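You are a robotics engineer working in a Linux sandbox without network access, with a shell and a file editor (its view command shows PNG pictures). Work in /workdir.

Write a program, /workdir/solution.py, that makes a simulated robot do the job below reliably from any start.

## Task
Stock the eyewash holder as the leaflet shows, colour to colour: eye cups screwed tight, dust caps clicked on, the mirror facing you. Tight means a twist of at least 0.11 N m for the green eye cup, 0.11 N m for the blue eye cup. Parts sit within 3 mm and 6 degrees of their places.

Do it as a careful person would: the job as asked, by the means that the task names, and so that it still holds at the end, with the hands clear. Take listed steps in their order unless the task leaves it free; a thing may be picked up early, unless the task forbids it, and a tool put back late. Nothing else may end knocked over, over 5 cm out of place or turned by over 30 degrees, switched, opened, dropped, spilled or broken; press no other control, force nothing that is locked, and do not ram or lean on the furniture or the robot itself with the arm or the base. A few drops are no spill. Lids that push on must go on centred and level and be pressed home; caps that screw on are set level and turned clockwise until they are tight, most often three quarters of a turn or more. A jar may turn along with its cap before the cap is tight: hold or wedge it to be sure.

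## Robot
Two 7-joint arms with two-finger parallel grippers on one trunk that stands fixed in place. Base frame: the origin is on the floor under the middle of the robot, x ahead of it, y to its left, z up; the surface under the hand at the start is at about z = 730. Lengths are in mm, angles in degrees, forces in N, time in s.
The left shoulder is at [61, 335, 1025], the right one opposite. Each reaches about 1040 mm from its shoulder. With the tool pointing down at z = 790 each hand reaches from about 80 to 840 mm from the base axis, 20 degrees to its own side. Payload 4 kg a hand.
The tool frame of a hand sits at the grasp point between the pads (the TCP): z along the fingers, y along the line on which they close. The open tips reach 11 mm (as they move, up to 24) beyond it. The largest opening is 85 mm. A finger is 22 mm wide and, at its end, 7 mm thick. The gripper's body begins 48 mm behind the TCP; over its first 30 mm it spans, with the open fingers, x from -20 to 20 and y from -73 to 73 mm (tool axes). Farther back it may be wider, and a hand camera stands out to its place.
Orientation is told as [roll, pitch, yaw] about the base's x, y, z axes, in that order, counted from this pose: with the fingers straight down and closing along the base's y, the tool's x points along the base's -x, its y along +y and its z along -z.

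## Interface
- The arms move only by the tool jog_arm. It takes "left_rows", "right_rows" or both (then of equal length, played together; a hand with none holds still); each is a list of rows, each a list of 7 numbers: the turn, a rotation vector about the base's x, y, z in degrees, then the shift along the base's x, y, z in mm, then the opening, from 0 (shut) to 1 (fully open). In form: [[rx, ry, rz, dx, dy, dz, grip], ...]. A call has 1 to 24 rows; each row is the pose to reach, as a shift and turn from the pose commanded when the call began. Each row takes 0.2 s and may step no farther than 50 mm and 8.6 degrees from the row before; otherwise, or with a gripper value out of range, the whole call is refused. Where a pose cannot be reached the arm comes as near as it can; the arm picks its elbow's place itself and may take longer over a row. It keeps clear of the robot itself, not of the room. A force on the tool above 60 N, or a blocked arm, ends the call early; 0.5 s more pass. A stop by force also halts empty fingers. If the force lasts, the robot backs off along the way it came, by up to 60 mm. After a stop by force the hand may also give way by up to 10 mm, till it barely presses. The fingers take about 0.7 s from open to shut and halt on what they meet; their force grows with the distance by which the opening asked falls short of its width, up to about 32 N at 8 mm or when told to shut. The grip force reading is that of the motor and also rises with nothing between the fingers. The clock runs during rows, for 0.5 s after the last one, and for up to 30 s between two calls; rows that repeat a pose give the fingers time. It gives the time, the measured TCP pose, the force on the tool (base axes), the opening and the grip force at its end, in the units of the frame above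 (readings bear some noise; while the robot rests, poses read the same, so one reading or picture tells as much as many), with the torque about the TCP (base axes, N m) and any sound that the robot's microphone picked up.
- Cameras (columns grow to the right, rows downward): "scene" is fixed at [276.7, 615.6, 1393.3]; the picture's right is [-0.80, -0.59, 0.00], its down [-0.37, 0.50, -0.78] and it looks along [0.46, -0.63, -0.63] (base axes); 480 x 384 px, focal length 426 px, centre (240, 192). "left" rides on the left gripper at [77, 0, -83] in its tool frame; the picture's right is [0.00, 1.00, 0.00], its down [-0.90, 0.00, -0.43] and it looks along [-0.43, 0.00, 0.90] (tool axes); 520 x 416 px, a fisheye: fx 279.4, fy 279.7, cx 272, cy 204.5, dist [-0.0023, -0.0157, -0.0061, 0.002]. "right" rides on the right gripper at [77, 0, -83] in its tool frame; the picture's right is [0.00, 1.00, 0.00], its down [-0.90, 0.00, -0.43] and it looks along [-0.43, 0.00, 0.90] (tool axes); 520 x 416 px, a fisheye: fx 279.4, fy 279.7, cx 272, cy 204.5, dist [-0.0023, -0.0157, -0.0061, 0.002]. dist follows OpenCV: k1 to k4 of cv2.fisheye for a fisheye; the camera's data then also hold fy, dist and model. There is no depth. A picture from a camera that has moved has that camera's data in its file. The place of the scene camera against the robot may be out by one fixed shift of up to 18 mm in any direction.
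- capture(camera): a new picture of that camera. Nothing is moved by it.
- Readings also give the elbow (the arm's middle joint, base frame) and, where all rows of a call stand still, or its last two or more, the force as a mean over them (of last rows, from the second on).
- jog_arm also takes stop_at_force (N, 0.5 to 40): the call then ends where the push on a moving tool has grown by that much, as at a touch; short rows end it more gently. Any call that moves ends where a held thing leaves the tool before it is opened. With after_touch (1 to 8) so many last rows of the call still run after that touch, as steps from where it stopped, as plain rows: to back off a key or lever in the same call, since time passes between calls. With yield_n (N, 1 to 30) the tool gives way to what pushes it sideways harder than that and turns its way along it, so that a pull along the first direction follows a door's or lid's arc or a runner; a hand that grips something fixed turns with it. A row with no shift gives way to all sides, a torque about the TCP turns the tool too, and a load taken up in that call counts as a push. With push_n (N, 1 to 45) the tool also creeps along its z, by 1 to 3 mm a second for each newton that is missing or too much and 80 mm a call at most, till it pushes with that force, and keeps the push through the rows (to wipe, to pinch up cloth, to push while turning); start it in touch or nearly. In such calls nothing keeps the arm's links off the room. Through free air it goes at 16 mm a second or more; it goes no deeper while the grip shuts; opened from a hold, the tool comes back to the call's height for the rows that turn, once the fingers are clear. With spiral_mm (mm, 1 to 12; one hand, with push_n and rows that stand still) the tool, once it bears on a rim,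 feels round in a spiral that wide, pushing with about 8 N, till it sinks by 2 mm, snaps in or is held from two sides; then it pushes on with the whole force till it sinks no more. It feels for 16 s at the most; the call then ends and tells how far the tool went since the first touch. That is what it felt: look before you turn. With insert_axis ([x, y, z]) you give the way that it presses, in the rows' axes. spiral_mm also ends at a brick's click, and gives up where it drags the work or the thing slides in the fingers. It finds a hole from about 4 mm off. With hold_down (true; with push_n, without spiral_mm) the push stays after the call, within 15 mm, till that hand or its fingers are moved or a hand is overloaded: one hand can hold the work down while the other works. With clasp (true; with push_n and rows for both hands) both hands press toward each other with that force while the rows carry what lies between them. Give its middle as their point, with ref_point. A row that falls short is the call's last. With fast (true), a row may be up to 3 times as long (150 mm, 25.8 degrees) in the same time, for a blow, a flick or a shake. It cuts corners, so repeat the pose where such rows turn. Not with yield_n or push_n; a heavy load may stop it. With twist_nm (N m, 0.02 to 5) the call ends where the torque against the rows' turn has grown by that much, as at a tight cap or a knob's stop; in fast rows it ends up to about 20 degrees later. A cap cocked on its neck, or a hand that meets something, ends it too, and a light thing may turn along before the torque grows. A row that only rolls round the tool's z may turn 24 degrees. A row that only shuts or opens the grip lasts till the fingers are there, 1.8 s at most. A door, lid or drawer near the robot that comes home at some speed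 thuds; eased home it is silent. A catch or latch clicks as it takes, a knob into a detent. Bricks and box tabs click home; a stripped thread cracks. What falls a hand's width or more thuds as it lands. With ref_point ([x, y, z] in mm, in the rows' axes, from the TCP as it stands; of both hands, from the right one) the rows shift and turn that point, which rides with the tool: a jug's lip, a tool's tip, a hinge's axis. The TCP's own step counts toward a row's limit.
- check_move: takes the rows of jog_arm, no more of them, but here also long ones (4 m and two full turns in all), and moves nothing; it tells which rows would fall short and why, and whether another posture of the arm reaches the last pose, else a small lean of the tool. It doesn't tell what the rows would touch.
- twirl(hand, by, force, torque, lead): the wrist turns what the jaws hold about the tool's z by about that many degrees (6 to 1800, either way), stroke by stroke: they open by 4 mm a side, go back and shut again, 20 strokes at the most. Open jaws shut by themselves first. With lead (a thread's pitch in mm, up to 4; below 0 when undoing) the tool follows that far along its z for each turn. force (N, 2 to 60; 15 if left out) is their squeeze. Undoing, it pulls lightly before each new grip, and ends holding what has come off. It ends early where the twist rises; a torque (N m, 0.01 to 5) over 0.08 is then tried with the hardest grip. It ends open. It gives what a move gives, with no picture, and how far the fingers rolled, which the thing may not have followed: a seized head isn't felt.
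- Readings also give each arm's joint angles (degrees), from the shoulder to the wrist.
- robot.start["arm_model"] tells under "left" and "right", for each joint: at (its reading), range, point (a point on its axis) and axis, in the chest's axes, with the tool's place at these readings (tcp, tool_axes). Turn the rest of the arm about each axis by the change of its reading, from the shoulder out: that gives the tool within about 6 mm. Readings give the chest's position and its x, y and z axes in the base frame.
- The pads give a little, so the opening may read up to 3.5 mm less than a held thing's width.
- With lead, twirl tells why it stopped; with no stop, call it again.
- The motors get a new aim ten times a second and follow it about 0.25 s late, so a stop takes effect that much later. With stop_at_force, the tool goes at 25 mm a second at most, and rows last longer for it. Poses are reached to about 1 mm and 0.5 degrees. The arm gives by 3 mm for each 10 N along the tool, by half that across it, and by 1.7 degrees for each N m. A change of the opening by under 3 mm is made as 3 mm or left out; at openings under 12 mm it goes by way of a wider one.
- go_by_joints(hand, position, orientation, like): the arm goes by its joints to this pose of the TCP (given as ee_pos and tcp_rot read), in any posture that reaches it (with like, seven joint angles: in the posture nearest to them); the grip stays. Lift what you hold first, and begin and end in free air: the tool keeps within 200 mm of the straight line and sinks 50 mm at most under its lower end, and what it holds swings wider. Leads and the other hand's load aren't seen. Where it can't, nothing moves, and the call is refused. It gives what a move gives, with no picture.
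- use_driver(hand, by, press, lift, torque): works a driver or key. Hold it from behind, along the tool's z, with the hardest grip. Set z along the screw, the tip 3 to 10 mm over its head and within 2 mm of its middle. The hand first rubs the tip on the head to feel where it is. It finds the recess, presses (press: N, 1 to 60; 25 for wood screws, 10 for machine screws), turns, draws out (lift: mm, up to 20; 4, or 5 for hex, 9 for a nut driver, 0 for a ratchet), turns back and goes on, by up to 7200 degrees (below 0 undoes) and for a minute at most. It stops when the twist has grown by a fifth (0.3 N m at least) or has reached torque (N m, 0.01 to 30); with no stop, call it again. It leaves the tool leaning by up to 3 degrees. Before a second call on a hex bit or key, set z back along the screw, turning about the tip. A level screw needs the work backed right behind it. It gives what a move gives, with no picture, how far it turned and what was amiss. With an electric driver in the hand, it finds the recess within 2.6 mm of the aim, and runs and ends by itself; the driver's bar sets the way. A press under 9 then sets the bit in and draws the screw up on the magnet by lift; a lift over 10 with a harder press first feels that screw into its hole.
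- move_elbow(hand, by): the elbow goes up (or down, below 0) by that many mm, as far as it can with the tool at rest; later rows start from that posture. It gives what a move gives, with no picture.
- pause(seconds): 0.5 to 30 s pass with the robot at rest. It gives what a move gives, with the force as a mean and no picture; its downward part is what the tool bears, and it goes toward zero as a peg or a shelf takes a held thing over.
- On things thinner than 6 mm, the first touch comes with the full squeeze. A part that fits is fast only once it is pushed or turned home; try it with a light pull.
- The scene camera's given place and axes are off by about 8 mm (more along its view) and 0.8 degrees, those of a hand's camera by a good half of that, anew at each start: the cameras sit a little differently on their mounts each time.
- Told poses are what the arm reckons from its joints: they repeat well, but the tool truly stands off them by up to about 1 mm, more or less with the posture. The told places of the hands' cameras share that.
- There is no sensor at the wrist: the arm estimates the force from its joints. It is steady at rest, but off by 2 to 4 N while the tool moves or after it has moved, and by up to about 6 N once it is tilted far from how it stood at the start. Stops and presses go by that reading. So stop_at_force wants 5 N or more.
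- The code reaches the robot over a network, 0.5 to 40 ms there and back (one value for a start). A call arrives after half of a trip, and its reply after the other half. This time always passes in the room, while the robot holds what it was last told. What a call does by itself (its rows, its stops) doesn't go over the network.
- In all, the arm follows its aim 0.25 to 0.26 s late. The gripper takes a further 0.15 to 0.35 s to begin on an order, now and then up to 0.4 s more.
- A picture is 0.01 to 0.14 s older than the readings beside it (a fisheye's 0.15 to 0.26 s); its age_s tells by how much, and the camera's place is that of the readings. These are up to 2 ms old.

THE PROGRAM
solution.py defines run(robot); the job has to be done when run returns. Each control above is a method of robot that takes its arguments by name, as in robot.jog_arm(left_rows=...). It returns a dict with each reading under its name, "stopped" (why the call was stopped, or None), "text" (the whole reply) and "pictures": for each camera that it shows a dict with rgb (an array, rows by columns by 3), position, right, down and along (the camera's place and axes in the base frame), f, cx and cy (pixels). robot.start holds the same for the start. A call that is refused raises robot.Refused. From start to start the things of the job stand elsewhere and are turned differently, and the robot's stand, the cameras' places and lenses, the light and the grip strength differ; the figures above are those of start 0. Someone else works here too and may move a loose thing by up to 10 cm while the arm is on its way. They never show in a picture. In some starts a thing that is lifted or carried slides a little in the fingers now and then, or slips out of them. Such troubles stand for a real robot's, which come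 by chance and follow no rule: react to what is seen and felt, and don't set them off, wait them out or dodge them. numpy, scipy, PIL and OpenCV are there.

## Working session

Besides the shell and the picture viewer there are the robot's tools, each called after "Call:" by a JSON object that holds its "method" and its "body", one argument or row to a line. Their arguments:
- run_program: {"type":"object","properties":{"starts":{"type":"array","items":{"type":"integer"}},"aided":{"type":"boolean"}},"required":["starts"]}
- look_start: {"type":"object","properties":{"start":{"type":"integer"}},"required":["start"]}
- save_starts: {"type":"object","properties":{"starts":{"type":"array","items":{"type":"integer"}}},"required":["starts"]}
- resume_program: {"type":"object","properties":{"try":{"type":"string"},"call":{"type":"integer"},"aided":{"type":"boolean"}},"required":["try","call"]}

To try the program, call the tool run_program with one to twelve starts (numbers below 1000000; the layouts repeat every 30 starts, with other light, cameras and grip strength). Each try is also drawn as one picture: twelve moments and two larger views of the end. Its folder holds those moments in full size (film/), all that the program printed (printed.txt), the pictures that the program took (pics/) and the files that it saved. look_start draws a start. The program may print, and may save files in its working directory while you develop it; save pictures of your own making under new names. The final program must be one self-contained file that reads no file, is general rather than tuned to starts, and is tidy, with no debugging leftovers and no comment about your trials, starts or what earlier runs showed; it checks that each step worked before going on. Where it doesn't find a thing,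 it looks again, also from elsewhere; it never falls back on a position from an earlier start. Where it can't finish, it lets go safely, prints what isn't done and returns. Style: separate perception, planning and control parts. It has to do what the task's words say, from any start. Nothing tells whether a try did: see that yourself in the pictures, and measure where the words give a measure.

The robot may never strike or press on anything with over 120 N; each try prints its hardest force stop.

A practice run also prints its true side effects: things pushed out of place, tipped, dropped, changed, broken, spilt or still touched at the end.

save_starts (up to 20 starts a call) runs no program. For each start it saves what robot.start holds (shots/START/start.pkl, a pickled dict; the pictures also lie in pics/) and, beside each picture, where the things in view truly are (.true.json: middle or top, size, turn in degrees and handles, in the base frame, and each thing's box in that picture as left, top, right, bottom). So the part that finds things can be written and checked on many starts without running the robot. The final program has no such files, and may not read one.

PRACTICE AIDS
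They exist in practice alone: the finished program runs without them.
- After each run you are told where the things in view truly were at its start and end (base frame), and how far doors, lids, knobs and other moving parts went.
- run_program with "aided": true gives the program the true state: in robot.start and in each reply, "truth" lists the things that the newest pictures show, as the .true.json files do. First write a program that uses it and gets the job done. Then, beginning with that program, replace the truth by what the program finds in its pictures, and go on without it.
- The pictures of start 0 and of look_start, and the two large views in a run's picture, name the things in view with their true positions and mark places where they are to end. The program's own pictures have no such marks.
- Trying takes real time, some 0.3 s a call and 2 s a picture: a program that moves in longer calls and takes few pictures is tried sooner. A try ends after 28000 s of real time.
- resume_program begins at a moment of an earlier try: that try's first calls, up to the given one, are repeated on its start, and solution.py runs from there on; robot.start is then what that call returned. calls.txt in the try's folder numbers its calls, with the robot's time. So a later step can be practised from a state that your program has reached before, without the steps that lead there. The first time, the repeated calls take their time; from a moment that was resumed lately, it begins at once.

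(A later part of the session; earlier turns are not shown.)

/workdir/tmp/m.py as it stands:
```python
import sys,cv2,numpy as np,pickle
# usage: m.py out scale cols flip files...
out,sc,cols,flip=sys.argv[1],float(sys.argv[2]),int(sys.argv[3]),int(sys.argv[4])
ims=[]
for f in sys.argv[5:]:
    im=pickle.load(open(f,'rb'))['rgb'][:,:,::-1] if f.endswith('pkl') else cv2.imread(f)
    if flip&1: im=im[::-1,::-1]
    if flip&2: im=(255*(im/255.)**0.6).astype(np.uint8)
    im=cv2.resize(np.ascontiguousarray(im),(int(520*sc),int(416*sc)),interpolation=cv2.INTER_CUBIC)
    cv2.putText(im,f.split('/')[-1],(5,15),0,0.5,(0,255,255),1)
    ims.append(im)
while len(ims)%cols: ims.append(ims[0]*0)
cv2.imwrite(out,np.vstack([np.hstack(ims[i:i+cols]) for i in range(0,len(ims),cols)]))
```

View /workdir/tmp/a.png

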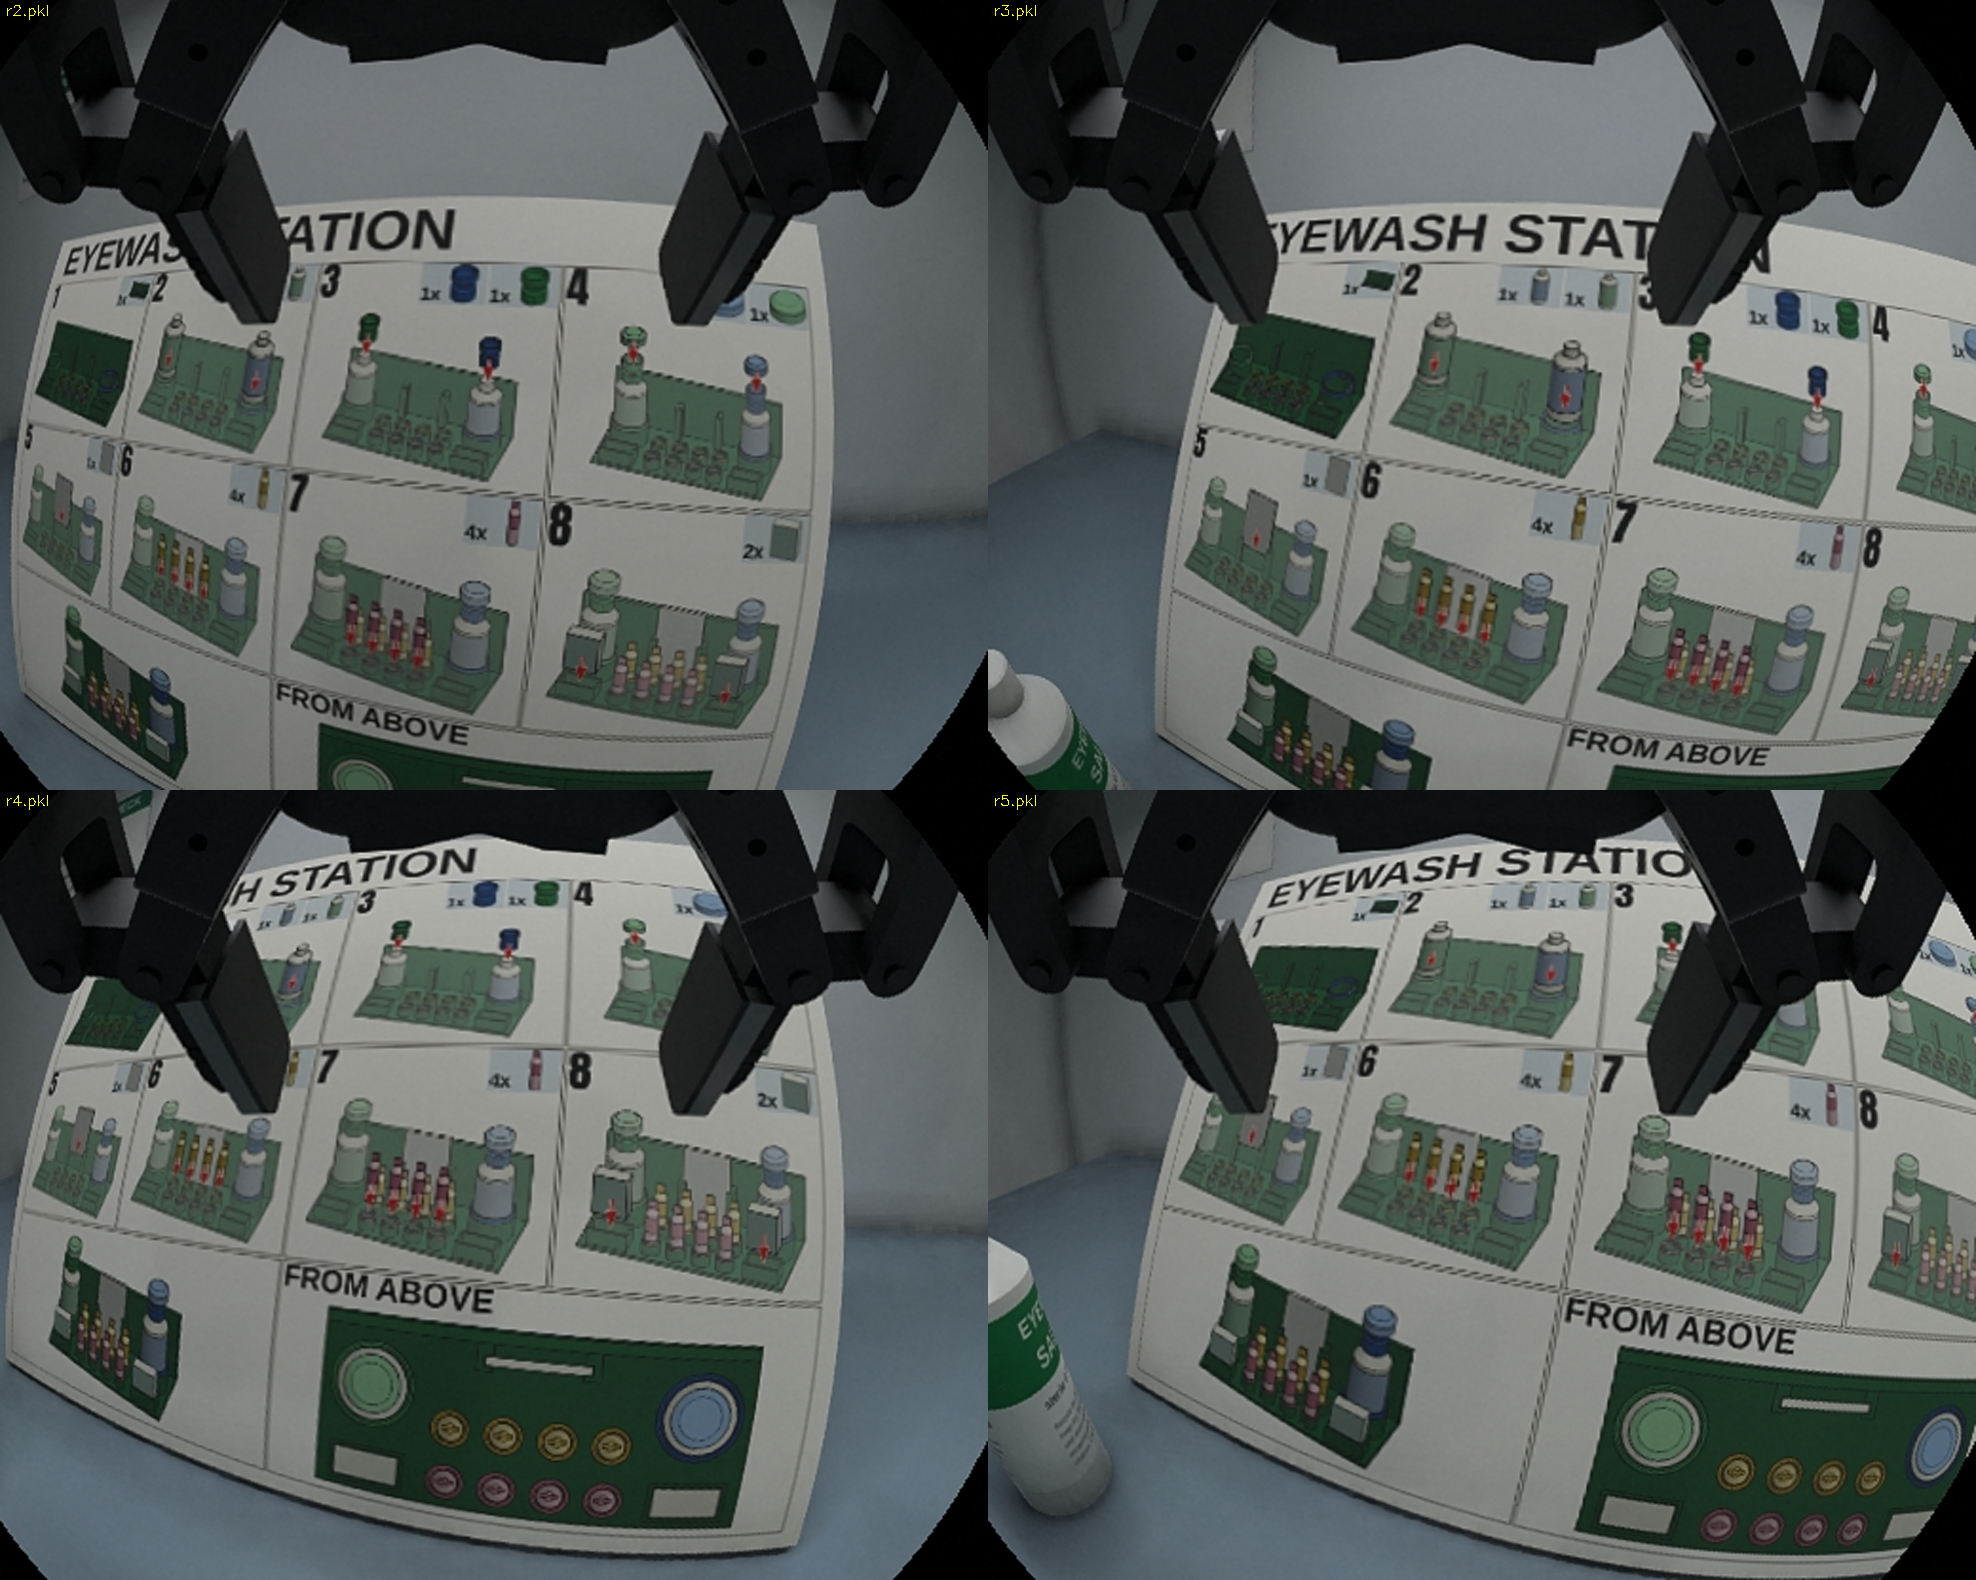

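View /workdir/tmp/b.png

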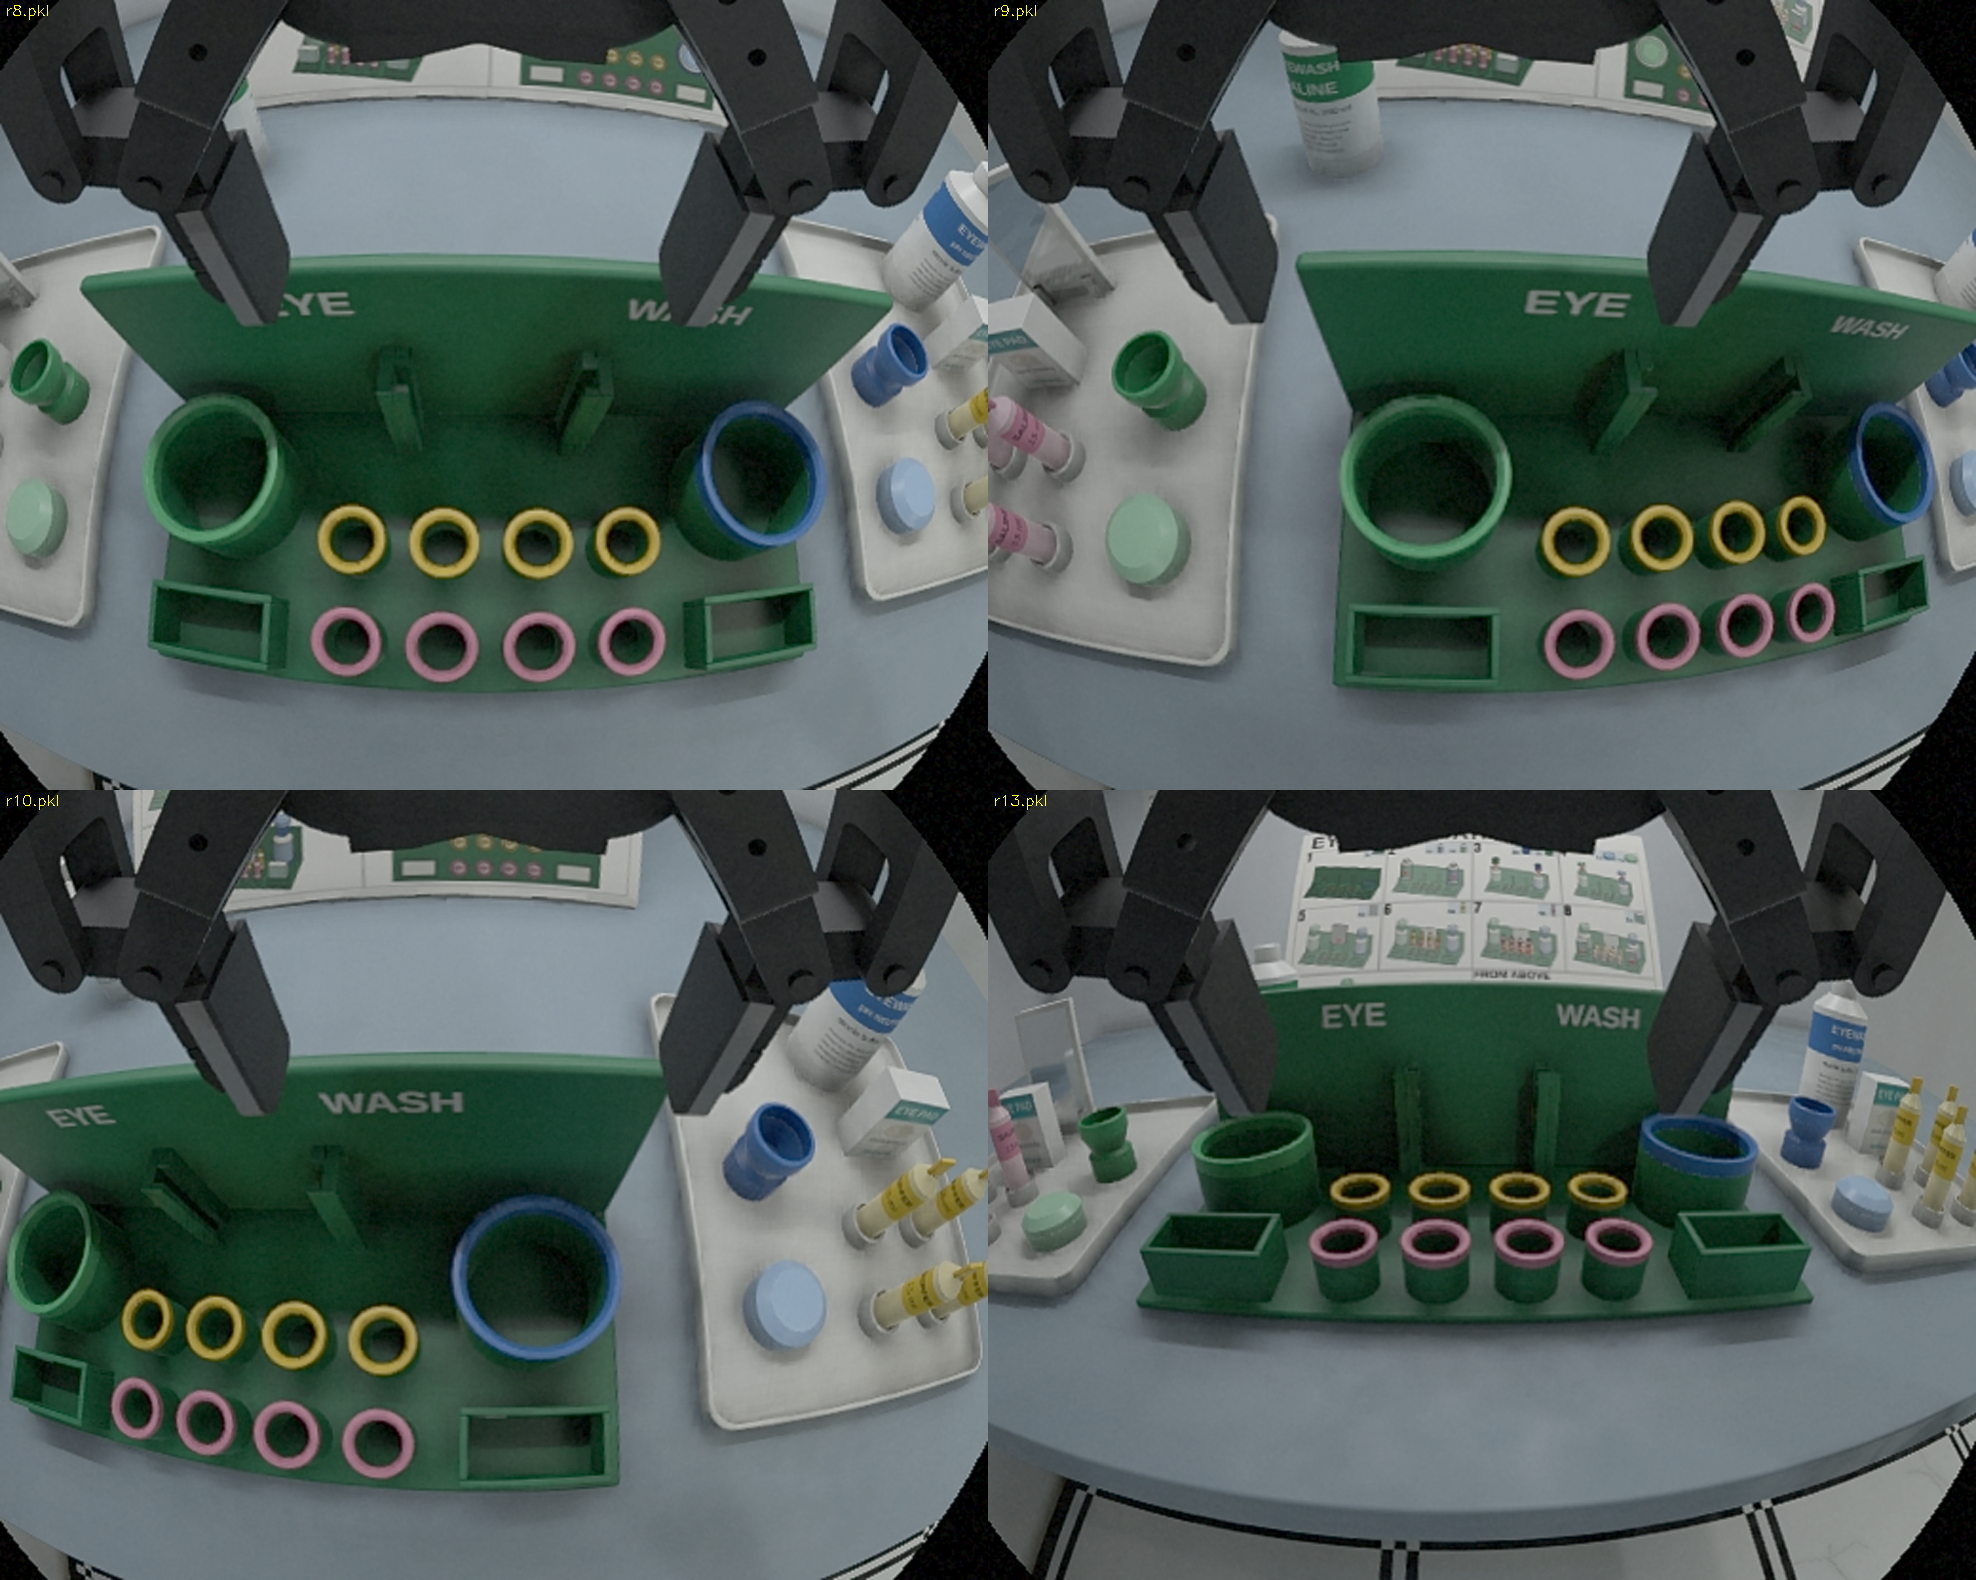

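```bash
cd /workdir; D=runs/005_start19; python tmp/m.py tmp/a.png 1.9 2 3 $D/r{18,20,25,26}.pkl; python tmp/m.py tmp/b.png 1.9 2 3 $D/l{2,3,5,7}.pkl
```

```text
(no output)
```

View /workdir/tmp/a.png

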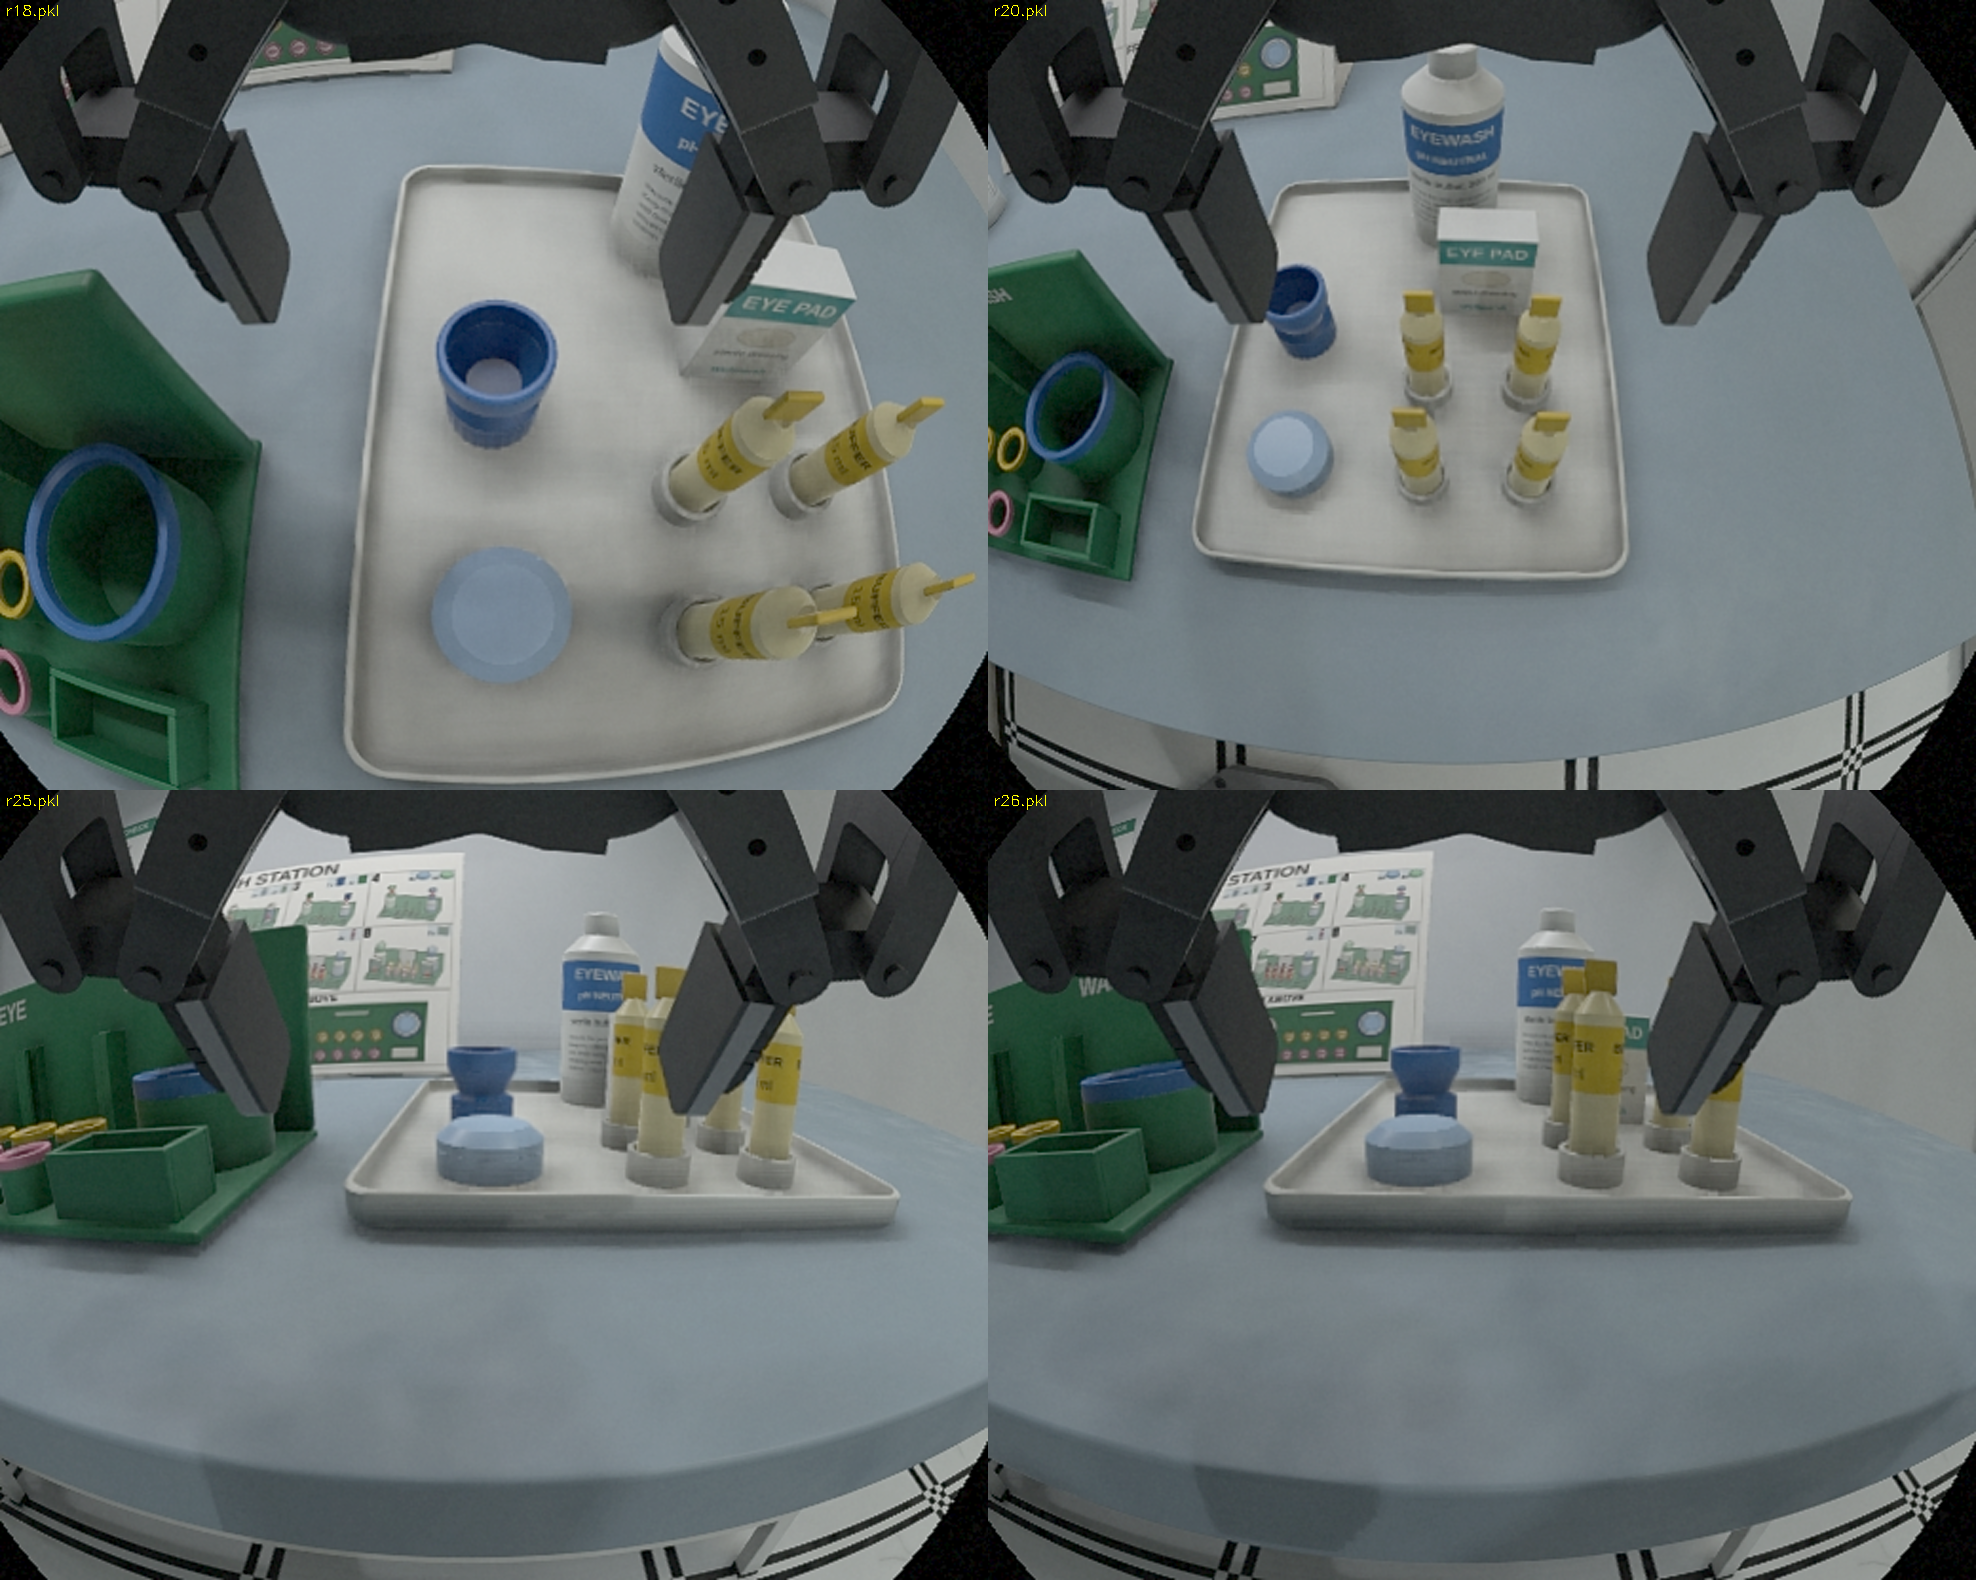

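View /workdir/tmp/b.png

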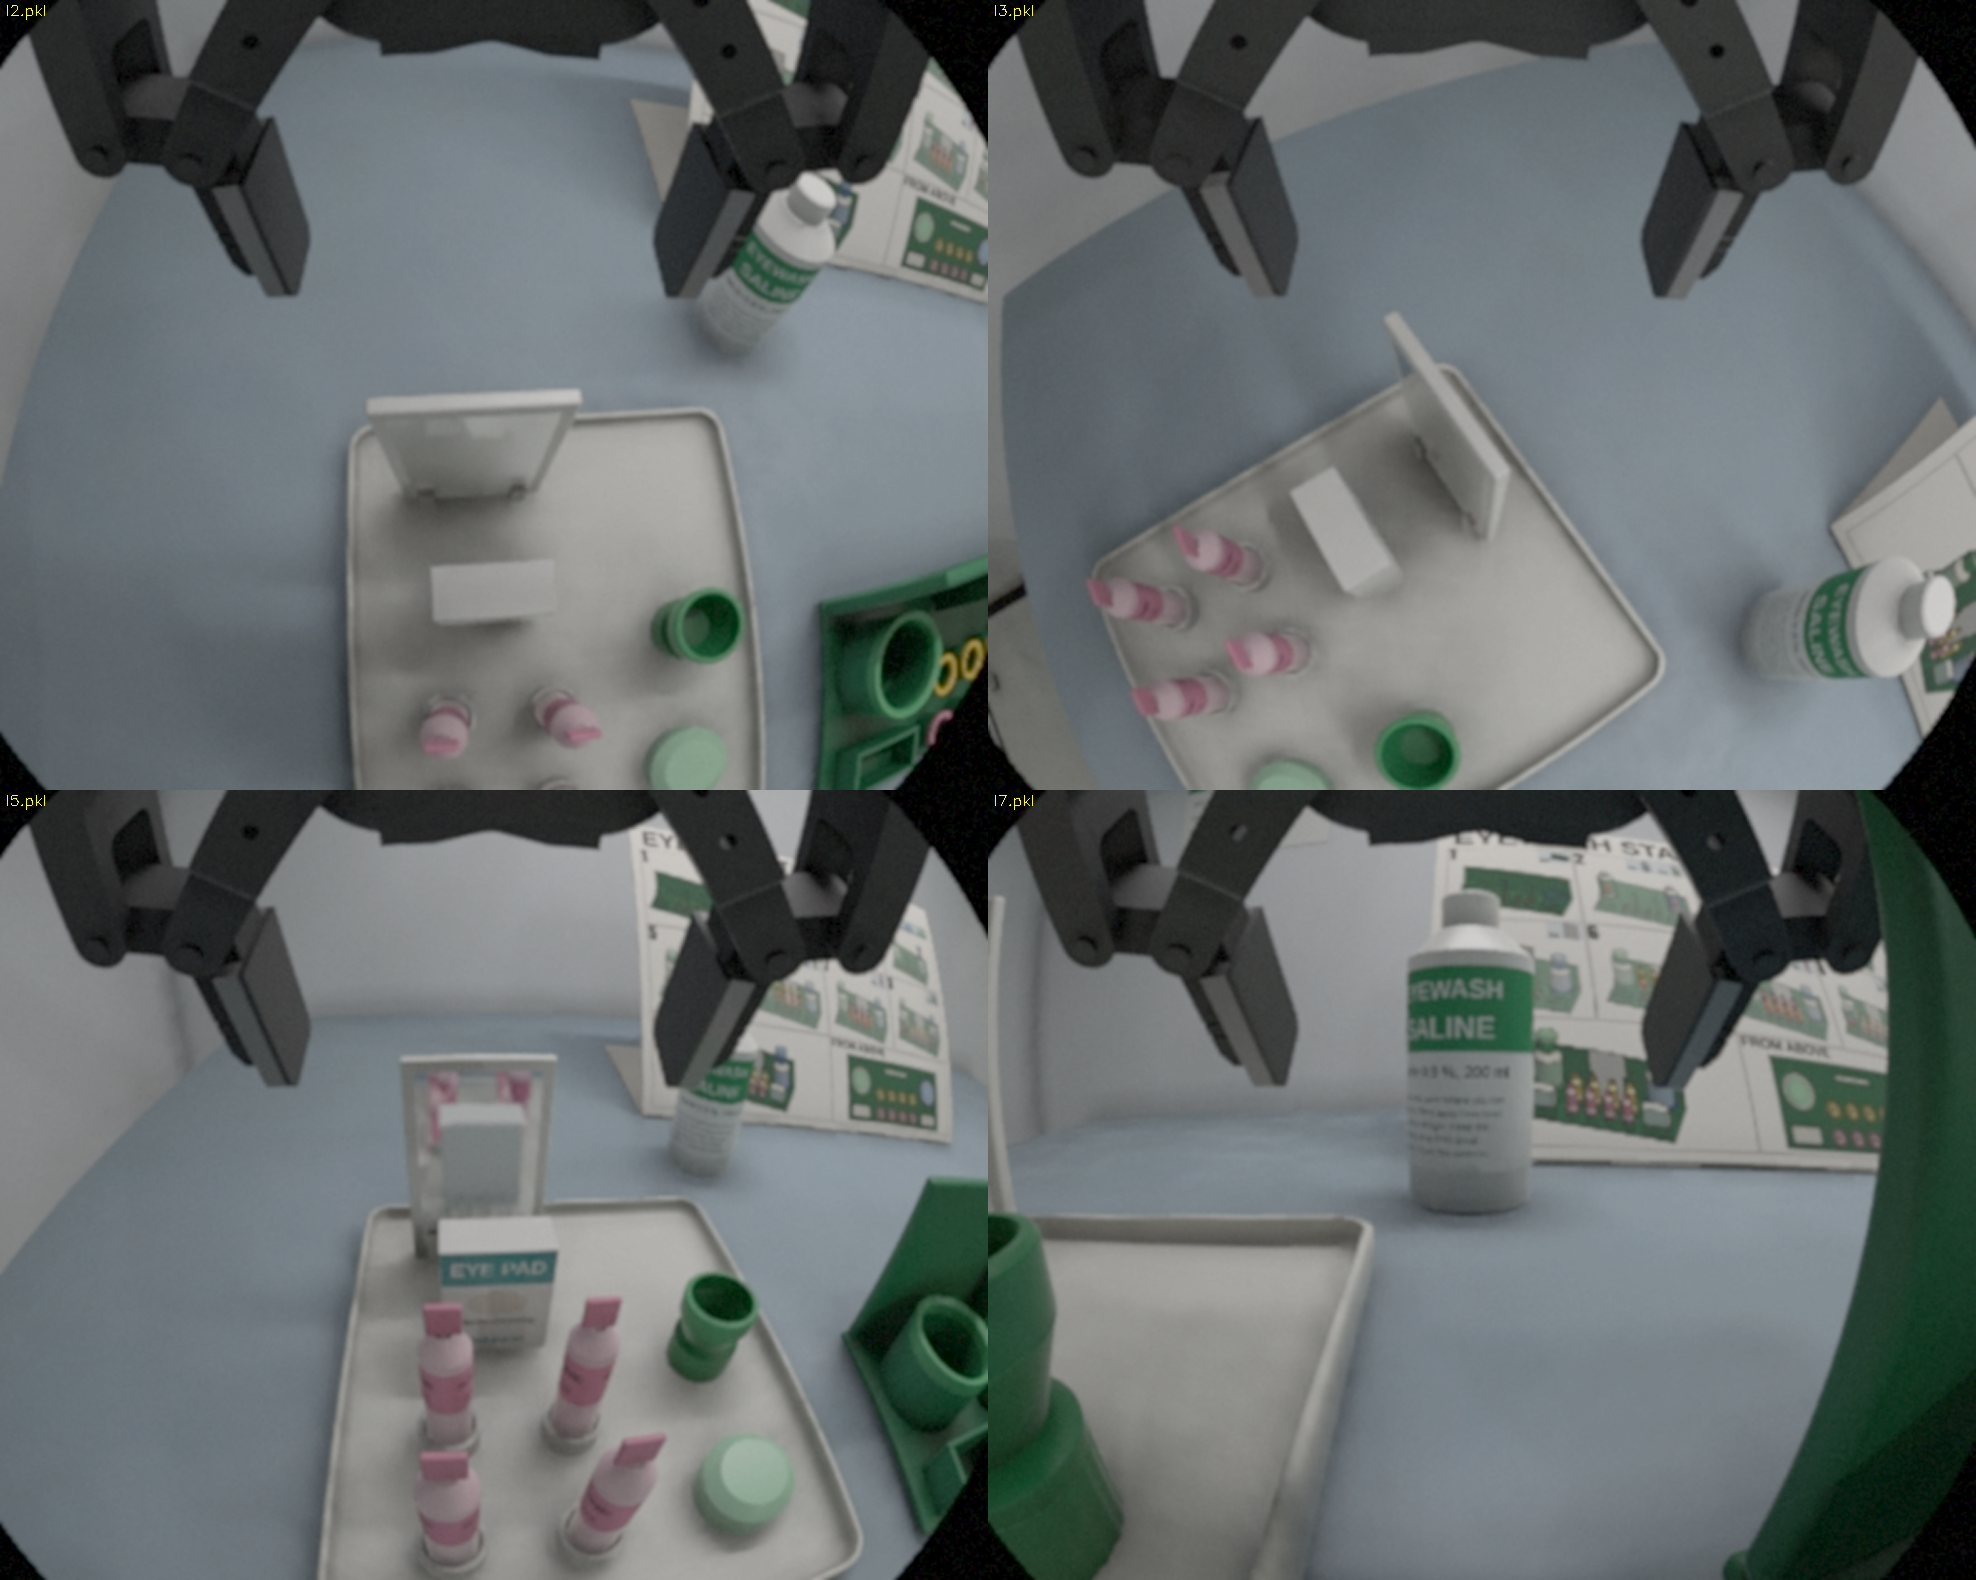

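```bash
cd /workdir; cat > tmp/kin.py <<'E'
import numpy as np, pickle
from scipy.spatial.transform import Rotation as Rot
for s in range(30):
    d=pickle.load(open(f'shots/{s}/start.pkl','rb'))
    print(s,d['left_joint angles'],d['right_joint angles'],d['chest position'],d['left_grip_width'], [round(d['pictures'][c]['f']) for c in('left','right','scene')],d['pictures']['left']['cx'],d['pictures']['left']['cy'],d['pictures']['left']['rgb'].shape)
def zero(m):
    P=np.array(m['point']);A=np.array(m['axis']);tcp=np.array(m['tcp']);T=np.array(m['tool_axes']).T
    q=-np.array(m['at'])
    R=np.eye(3);t=np.zeros(3)
    for i in range(7):
        print('  ',(R@P[i]+t).round(1),(R@A[i]).round(3))
        Ri=Rot.from_rotvec(A[i]*q[i],degrees=True).as_matrix()
        t=R@(P[i]-Ri@P[i])+t;R=R@Ri
    print((R@tcp+t).round(1),(R@T).round(3))
for s in (0,1):
  d=pickle.load(open(f'shots/{s}/start.pkl','rb'))
  for h in('left','right'): print(h);zero(d['arm_model'][h])
for s in range(6):
  d=pickle.load(open(f'shots/{s}/start.pkl','rb'))
  for h in('left','right'):
    R=Rot.from_euler('xyz',d[h+'_tcp_rot'],degrees=True).as_matrix()@np.diag([-1,1,-1.])
    p=d['pictures'][h]
    print(s,h,(R.T@(p['position']-d[h+'_ee_pos'])).round(1),(R.T@p['along']).round(3),(R.T@p['right']).round(3),p['f'],p['cx'],p['cy'],p['dist'])
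E
python tmp/kin.py
```

```text
0 [11.8, 42.9, -31.8, 57.8, 21.1, 84.3, 141.6] [36.6, 31.4, 60.4, 87.4, -27.6, 77.3, -153.7] [-0.1, -0.2, 1024.8] 85.1 [279, 279, 426] 272.0 204.5 (416, 520, 3)
1 [0.7, 31.7, -37.1, 73.3, 18.7, 80.9, 143.5] [-29.8, 22.0, -71.5, 88.2, 20.9, 84.9, 137.7] [-0.1, 0.1, 1024.7] 85.1 [279, 279, 406] 272.0 204.5 (416, 520, 3)
2 [14.0, 20.8, -24.1, 77.0, 8.3, 83.9, 142.5] [-20.2, 31.6, -55.6, 86.7, 26.5, 75.8, 142.0] [0.1, 0.1, 1024.8] 85.0 [279, 279, 510] 272.0 204.5 (416, 520, 3)
3 [19.2, 21.9, -20.1, 70.4, 7.3, 88.9, 141.9] [30.9, 38.3, 71.3, 83.3, -36.2, 83.9, -139.8] [-0.0, -0.0, 1024.8] 85.2 [279, 279, 420] 272.0 204.5 (416, 520, 3)
4 [11.6, 35.8, -28.9, 69.3, 16.7, 79.0, 141.1] [-39.5, 32.4, -76.9, 87.7, 31.6, 85.0, 141.7] [0.1, -0.0, 1024.9] 85.3 [279, 279, 390] 272.0 204.5 (416, 520, 3)
5 [5.4, 19.1, -30.0, 86.1, 9.6, 77.3, 143.9] [37.4, 24.4, 62.4, 94.1, -22.2, 75.1, -151.1] [0.1, 0.0, 1024.7] 85.1 [279, 279, 452] 272.0 204.5 (416, 520, 3)
6 [8.7, 35.2, -32.6, 68.7, 18.4, 81.0, 140.7] [30.7, 38.9, 70.9, 83.8, -36.7, 83.1, -139.6] [0.1, 0.1, 1024.9] 85.1 [279, 279, 528] 272.0 204.5 (416, 520, 3)
7 [15.2, 35.8, -23.8, 67.8, 13.9, 79.1, 142.4] [113.3, -35.8, 75.2, 92.4, 34.6, 96.4, 143.3] [0.0, -0.1, 1024.8] 85.1 [279, 279, 528] 272.0 204.5 (416, 520, 3)
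8 [-4.2, 31.2, -40.3, 78.6, 20.1, 77.4, 143.7] [-27.8, 29.3, -62.5, 84.5, 26.0, 81.8, 144.5] [0.0, -0.1, 1024.7] 85.1 [279, 279, 423] 272.0 204.5 (416, 520, 3)
9 [18.5, 22.9, -20.9, 77.3, 8.1, 81.3, 140.9] [-50.4, 34.3, -89.2, 89.1, 34.3, 90.3, 141.5] [-0.1, -0.0, 1024.7] 85.0 [279, 279, 523] 272.0 204.5 (416, 520, 3)
10 [-2.2, 30.8, -39.6, 73.6, 19.2, 82.2, 144.1] [-8.6, 18.1, -44.1, 88.0, 12.7, 79.0, 143.4] [-0.1, 0.1, 1024.9] 85.2 [279, 279, 528] 272.0 204.5 (416, 520, 3)
11 [5.1, 17.4, -29.5, 81.3, 8.6, 83.6, 145.7] [-27.0, 31.6, -65.7, 82.8, 28.7, 83.9, 141.5] [-0.0, -0.1, 1024.8] 85.2 [279, 279, 528] 272.0 204.5 (416, 520, 3)
12 [22.6, 40.2, -24.9, 48.8, 15.8, 93.6, 138.9] [109.6, -35.4, 74.6, 95.5, 34.1, 94.4, 144.6] [0.1, -0.2, 1025.0] 85.3 [279, 279, 528] 272.0 204.5 (416, 520, 3)
13 [40.9, 20.5, -4.6, 89.4, 1.7, 70.1, 134.1] [5.1, 34.6, 46.3, 76.1, -24.7, 79.5, -139.5] [0.0, 0.1, 1024.8] 85.2 [279, 279, 316] 272.0 204.5 (416, 520, 3)
14 [-0.7, 33.1, -39.1, 76.4, 20.6, 77.6, 141.8] [-48.9, 32.5, -86.8, 87.1, 32.6, 90.7, 143.4] [-0.0, -0.1, 1024.6] 85.3 [279, 279, 367] 272.0 204.5 (416, 520, 3)
15 [8.2, 16.7, -23.4, 86.9, 6.7, 77.8, 147.8] [-33.5, 33.6, -74.5, 84.4, 32.3, 86.2, 139.5] [-0.0, 0.1, 1024.8] 85.2 [279, 279, 366] 272.0 204.5 (416, 520, 3)
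16 [7.2, 17.1, -27.1, 79.3, 7.7, 85.4, 146.0] [-28.4, 33.0, -64.6, 89.5, 30.4, 76.7, 140.2] [-0.0, -0.1, 1024.9] 85.3 [279, 279, 497] 272.0 204.5 (416, 520, 3)
17 [-1.7, 12.9, -30.0, 86.5, 6.4, 82.3, 151.5] [-44.1, 30.7, -81.8, 83.1, 30.4, 91.8, 144.5] [0.1, 0.0, 1024.7] 85.1 [279, 279, 387] 272.0 204.5 (416, 520, 3)
18 [-15.3, 23.4, -60.4, 82.8, 20.2, 85.4, 135.3] [-14.4, 16.1, -49.3, 82.7, 12.2, 86.6, 145.5] [0.1, -0.0, 1024.7] 85.1 [279, 279, 409] 272.0 204.5 (416, 520, 3)
19 [3.0, 26.6, -25.5, 76.9, 11.3, 79.0, 151.7] [-42.3, 39.6, -85.2, 93.0, 39.7, 84.6, 134.1] [-0.1, 0.1, 1024.9] 85.3 [279, 279, 528] 272.0 204.5 (416, 520, 3)
20 [46.0, 17.4, 2.9, 75.3, -0.9, 87.4, 136.8] [24.7, 37.7, 68.1, 77.7, -34.6, 87.0, -139.6] [0.0, -0.1, 1024.8] 85.3 [279, 279, 528] 272.0 204.5 (416, 520, 3)
21 [7.0, 21.9, -32.2, 84.0, 11.8, 77.5, 140.1] [-38.6, 18.9, -75.6, 88.5, 18.3, 86.7, 142.8] [-0.0, -0.1, 1024.8] 85.2 [279, 279, 395] 272.0 204.5 (416, 520, 3)
22 [18.9, 22.6, -20.4, 75.6, 7.7, 83.2, 141.2] [-49.8, 31.6, -86.7, 86.3, 31.6, 91.4, 144.6] [0.1, -0.1, 1024.8] 85.1 [279, 279, 433] 272.0 204.5 (416, 520, 3)
23 [-8.5, 26.9, -40.9, 76.7, 17.3, 82.6, 148.6] [-42.3, 36.9, -84.3, 89.7, 36.8, 86.7, 137.0] [0.2, 0.0, 1024.7] 85.2 [279, 279, 394] 272.0 204.5 (416, 520, 3)
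24 [37.8, 17.7, -6.4, 89.2, 2.0, 73.2, 135.5] [17.7, 32.0, 54.3, 78.6, -25.8, 82.1, -144.2] [-0.0, 0.1, 1024.6] 85.1 [279, 279, 376] 272.0 204.5 (416, 520, 3)
25 [22.1, 22.7, -16.5, 74.1, 6.3, 83.9, 141.9] [17.2, 30.9, 56.4, 79.2, -25.6, 83.1, -141.8] [-0.1, -0.0, 1024.9] 85.1 [279, 279, 528] 272.0 204.5 (416, 520, 3)
26 [13.9, 23.1, -26.0, 81.2, 10.1, 77.9, 139.8] [-52.6, 38.4, -93.1, 93.9, 38.3, 88.9, 137.7] [-0.0, -0.1, 1024.7] 85.2 [279, 279, 376] 272.0 204.5 (416, 520, 3)
27 [12.5, 20.3, -25.7, 74.8, 8.7, 86.9, 142.6] [-34.6, 34.4, -77.7, 83.0, 33.5, 88.8, 138.6] [-0.1, -0.1, 1024.8] 85.3 [279, 279, 404] 272.0 204.5 (416, 520, 3)
28 [16.3, 35.4, -25.8, 56.1, 14.6, 91.3, 142.5] [-6.0, 29.0, 37.5, 75.7, -17.4, 80.9, -137.3] [-0.1, 0.1, 1024.6] 85.3 [279, 279, 528] 272.0 204.5 (416, 520, 3)
29 [38.9, 17.5, -5.5, 86.3, 1.7, 76.3, 135.5] [42.7, 24.8, 66.4, 94.9, -23.4, 75.8, -152.3] [0.1, -0.1, 1025.0] 85.2 [279, 279, 365] 272.0 204.5 (416, 520, 3)
left
   [  60.   330.  -128.4] [ 0.  0. -1.]
   [ 60.  335.4   0. ] [-0.  1.  0.]
   [ 59.9 341.7 210.4] [ 0. -0.  1.]
   [ 60.  335.4 420.8] [-0.  1.  0.]
   [ 60.  329.1 629.2] [-0. -0.  1.]
   [ 59.9 328.8 735.1] [-0.  1.  0.]
   [ 59.9 328.7 902.6] [-0. -0.  1.]
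[  59.8  328.7 1044.6] [[-1. -0. -0.]
 [ 0. -1. -0.]
 [-0. -0.  1.]]
right
   [  60.  -330.  -128.4] [0. 0. 1.]
   [  60.  -335.4   -0. ] [-0.  1.  0.]
   [  60.  -341.8  210.4] [ 0.  0. -1.]
   [  59.9 -335.3  420.7] [-0.  1.  0.]
   [  59.8 -329.1  629.2] [ 0.  0. -1.]
   [  59.9 -328.8  735.1] [-0.  1. -0.]
   [  59.8 -328.6  902.5] [ 0.  0. -1.]
[  59.7 -328.6 1044.6] [[-1.  0. -0.]
 [-0. -1. -0.]
 [-0. -0.  1.]]
left
   [  60.   330.  -128.4] [ 0.  0. -1.]
   [ 60.  335.4   0. ] [0. 1. 0.]
   [ 60.  341.7 210.4] [-0. -0.  1.]
   [ 60.  335.4 420.7] [0. 1. 0.]
   [ 60.  329.  629.1] [-0.  0.  1.]
   [ 60.  328.8 735.1] [0. 1. 0.]
   [ 60.  328.7 902.6] [-0. -0.  1.]
[  60.   328.7 1044.6] [[-1. -0. -0.]
 [ 0. -1. -0.]
 [-0. -0.  1.]]
right
   [  60.  -330.  -128.4] [0. 0. 1.]
   [  60.  -335.4    0. ] [-0.  1.  0.]
   [  60.  -341.8  210.4] [ 0.  0. -1.]
   [  60.  -335.3  420.8] [ 0.  1. -0.]
   [  60.1 -329.   629.3] [-0. -0. -1.]
   [  60.  -328.8  735.2] [ 0.  1. -0.]
   [  60.  -328.7  902.7] [ 0. -0. -1.]
[  60.  -328.7 1044.7] [[-1.  0. -0.]
 [-0. -1.  0.]
 [-0.  0.  1.]]
0 left [ 76.3   0.9 -82.7] [-0.432  0.001  0.902] [-0.     1.    -0.001] 279.4 272.0 204.5 [-0.0023 -0.0157 -0.0061  0.002 ]
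0 right [ 76.6  -0.3 -83.3] [-0.433  0.001  0.902] [ 0.     1.    -0.002] 279.4 272.0 204.5 [-0.0023 -0.0157 -0.0061  0.002 ]
1 left [ 76.1   0.5 -82.6] [-0.43   0.     0.903] [0.001 1.    0.   ] 279.4 272.0 204.5 [-0.0023 -0.0157 -0.0061  0.002 ]
1 right [ 76.7  -0.4 -83.4] [-0.429  0.001  0.903] [ 0.001  1.    -0.   ] 279.4 272.0 204.5 [-0.0023 -0.0157 -0.0061  0.002 ]
2 left [ 76.2   0.9 -82.8] [-0.429  0.     0.903] [0.001 1.    0.   ] 279.4 272.0 204.5 [-0.0023 -0.0157 -0.0061  0.002 ]
2 right [ 76.5  -0.3 -83.5] [-0.429  0.001  0.903] [ 0.001  1.    -0.   ] 279.4 272.0 204.5 [-0.0023 -0.0157 -0.0061  0.002 ]
3 left [ 76.4   0.7 -82.6] [-0.43  -0.001  0.903] [0.001 1.    0.002] 279.4 272.0 204.5 [-0.0023 -0.0157 -0.0061  0.002 ]
3 right [ 76.6  -0.3 -83.3] [-0.428  0.     0.904] [0.001 1.    0.   ] 279.4 272.0 204.5 [-0.0023 -0.0157 -0.0061  0.002 ]
4 left [ 76.2   0.7 -82.9] [-0.43   0.001  0.903] [ 0.002  1.    -0.   ] 279.4 272.0 204.5 [-0.0023 -0.0157 -0.0061  0.002 ]
4 right [ 76.8  -0.1 -83.6] [-0.431  0.001  0.902] [ 0.001  1.    -0.001] 279.4 272.0 204.5 [-0.0023 -0.0157 -0.0061  0.002 ]
5 left [ 76.3   0.7 -82.5] [-0.431  0.     0.902] [-0.  1. -0.] 279.4 272.0 204.5 [-0.0023 -0.0157 -0.0061  0.002 ]
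5 right [ 76.8  -0.4 -83.1] [-0.432 -0.001  0.902] [-0.001  1.     0.001] 279.4 272.0 204.5 [-0.0023 -0.0157 -0.0061  0.002 ]
```

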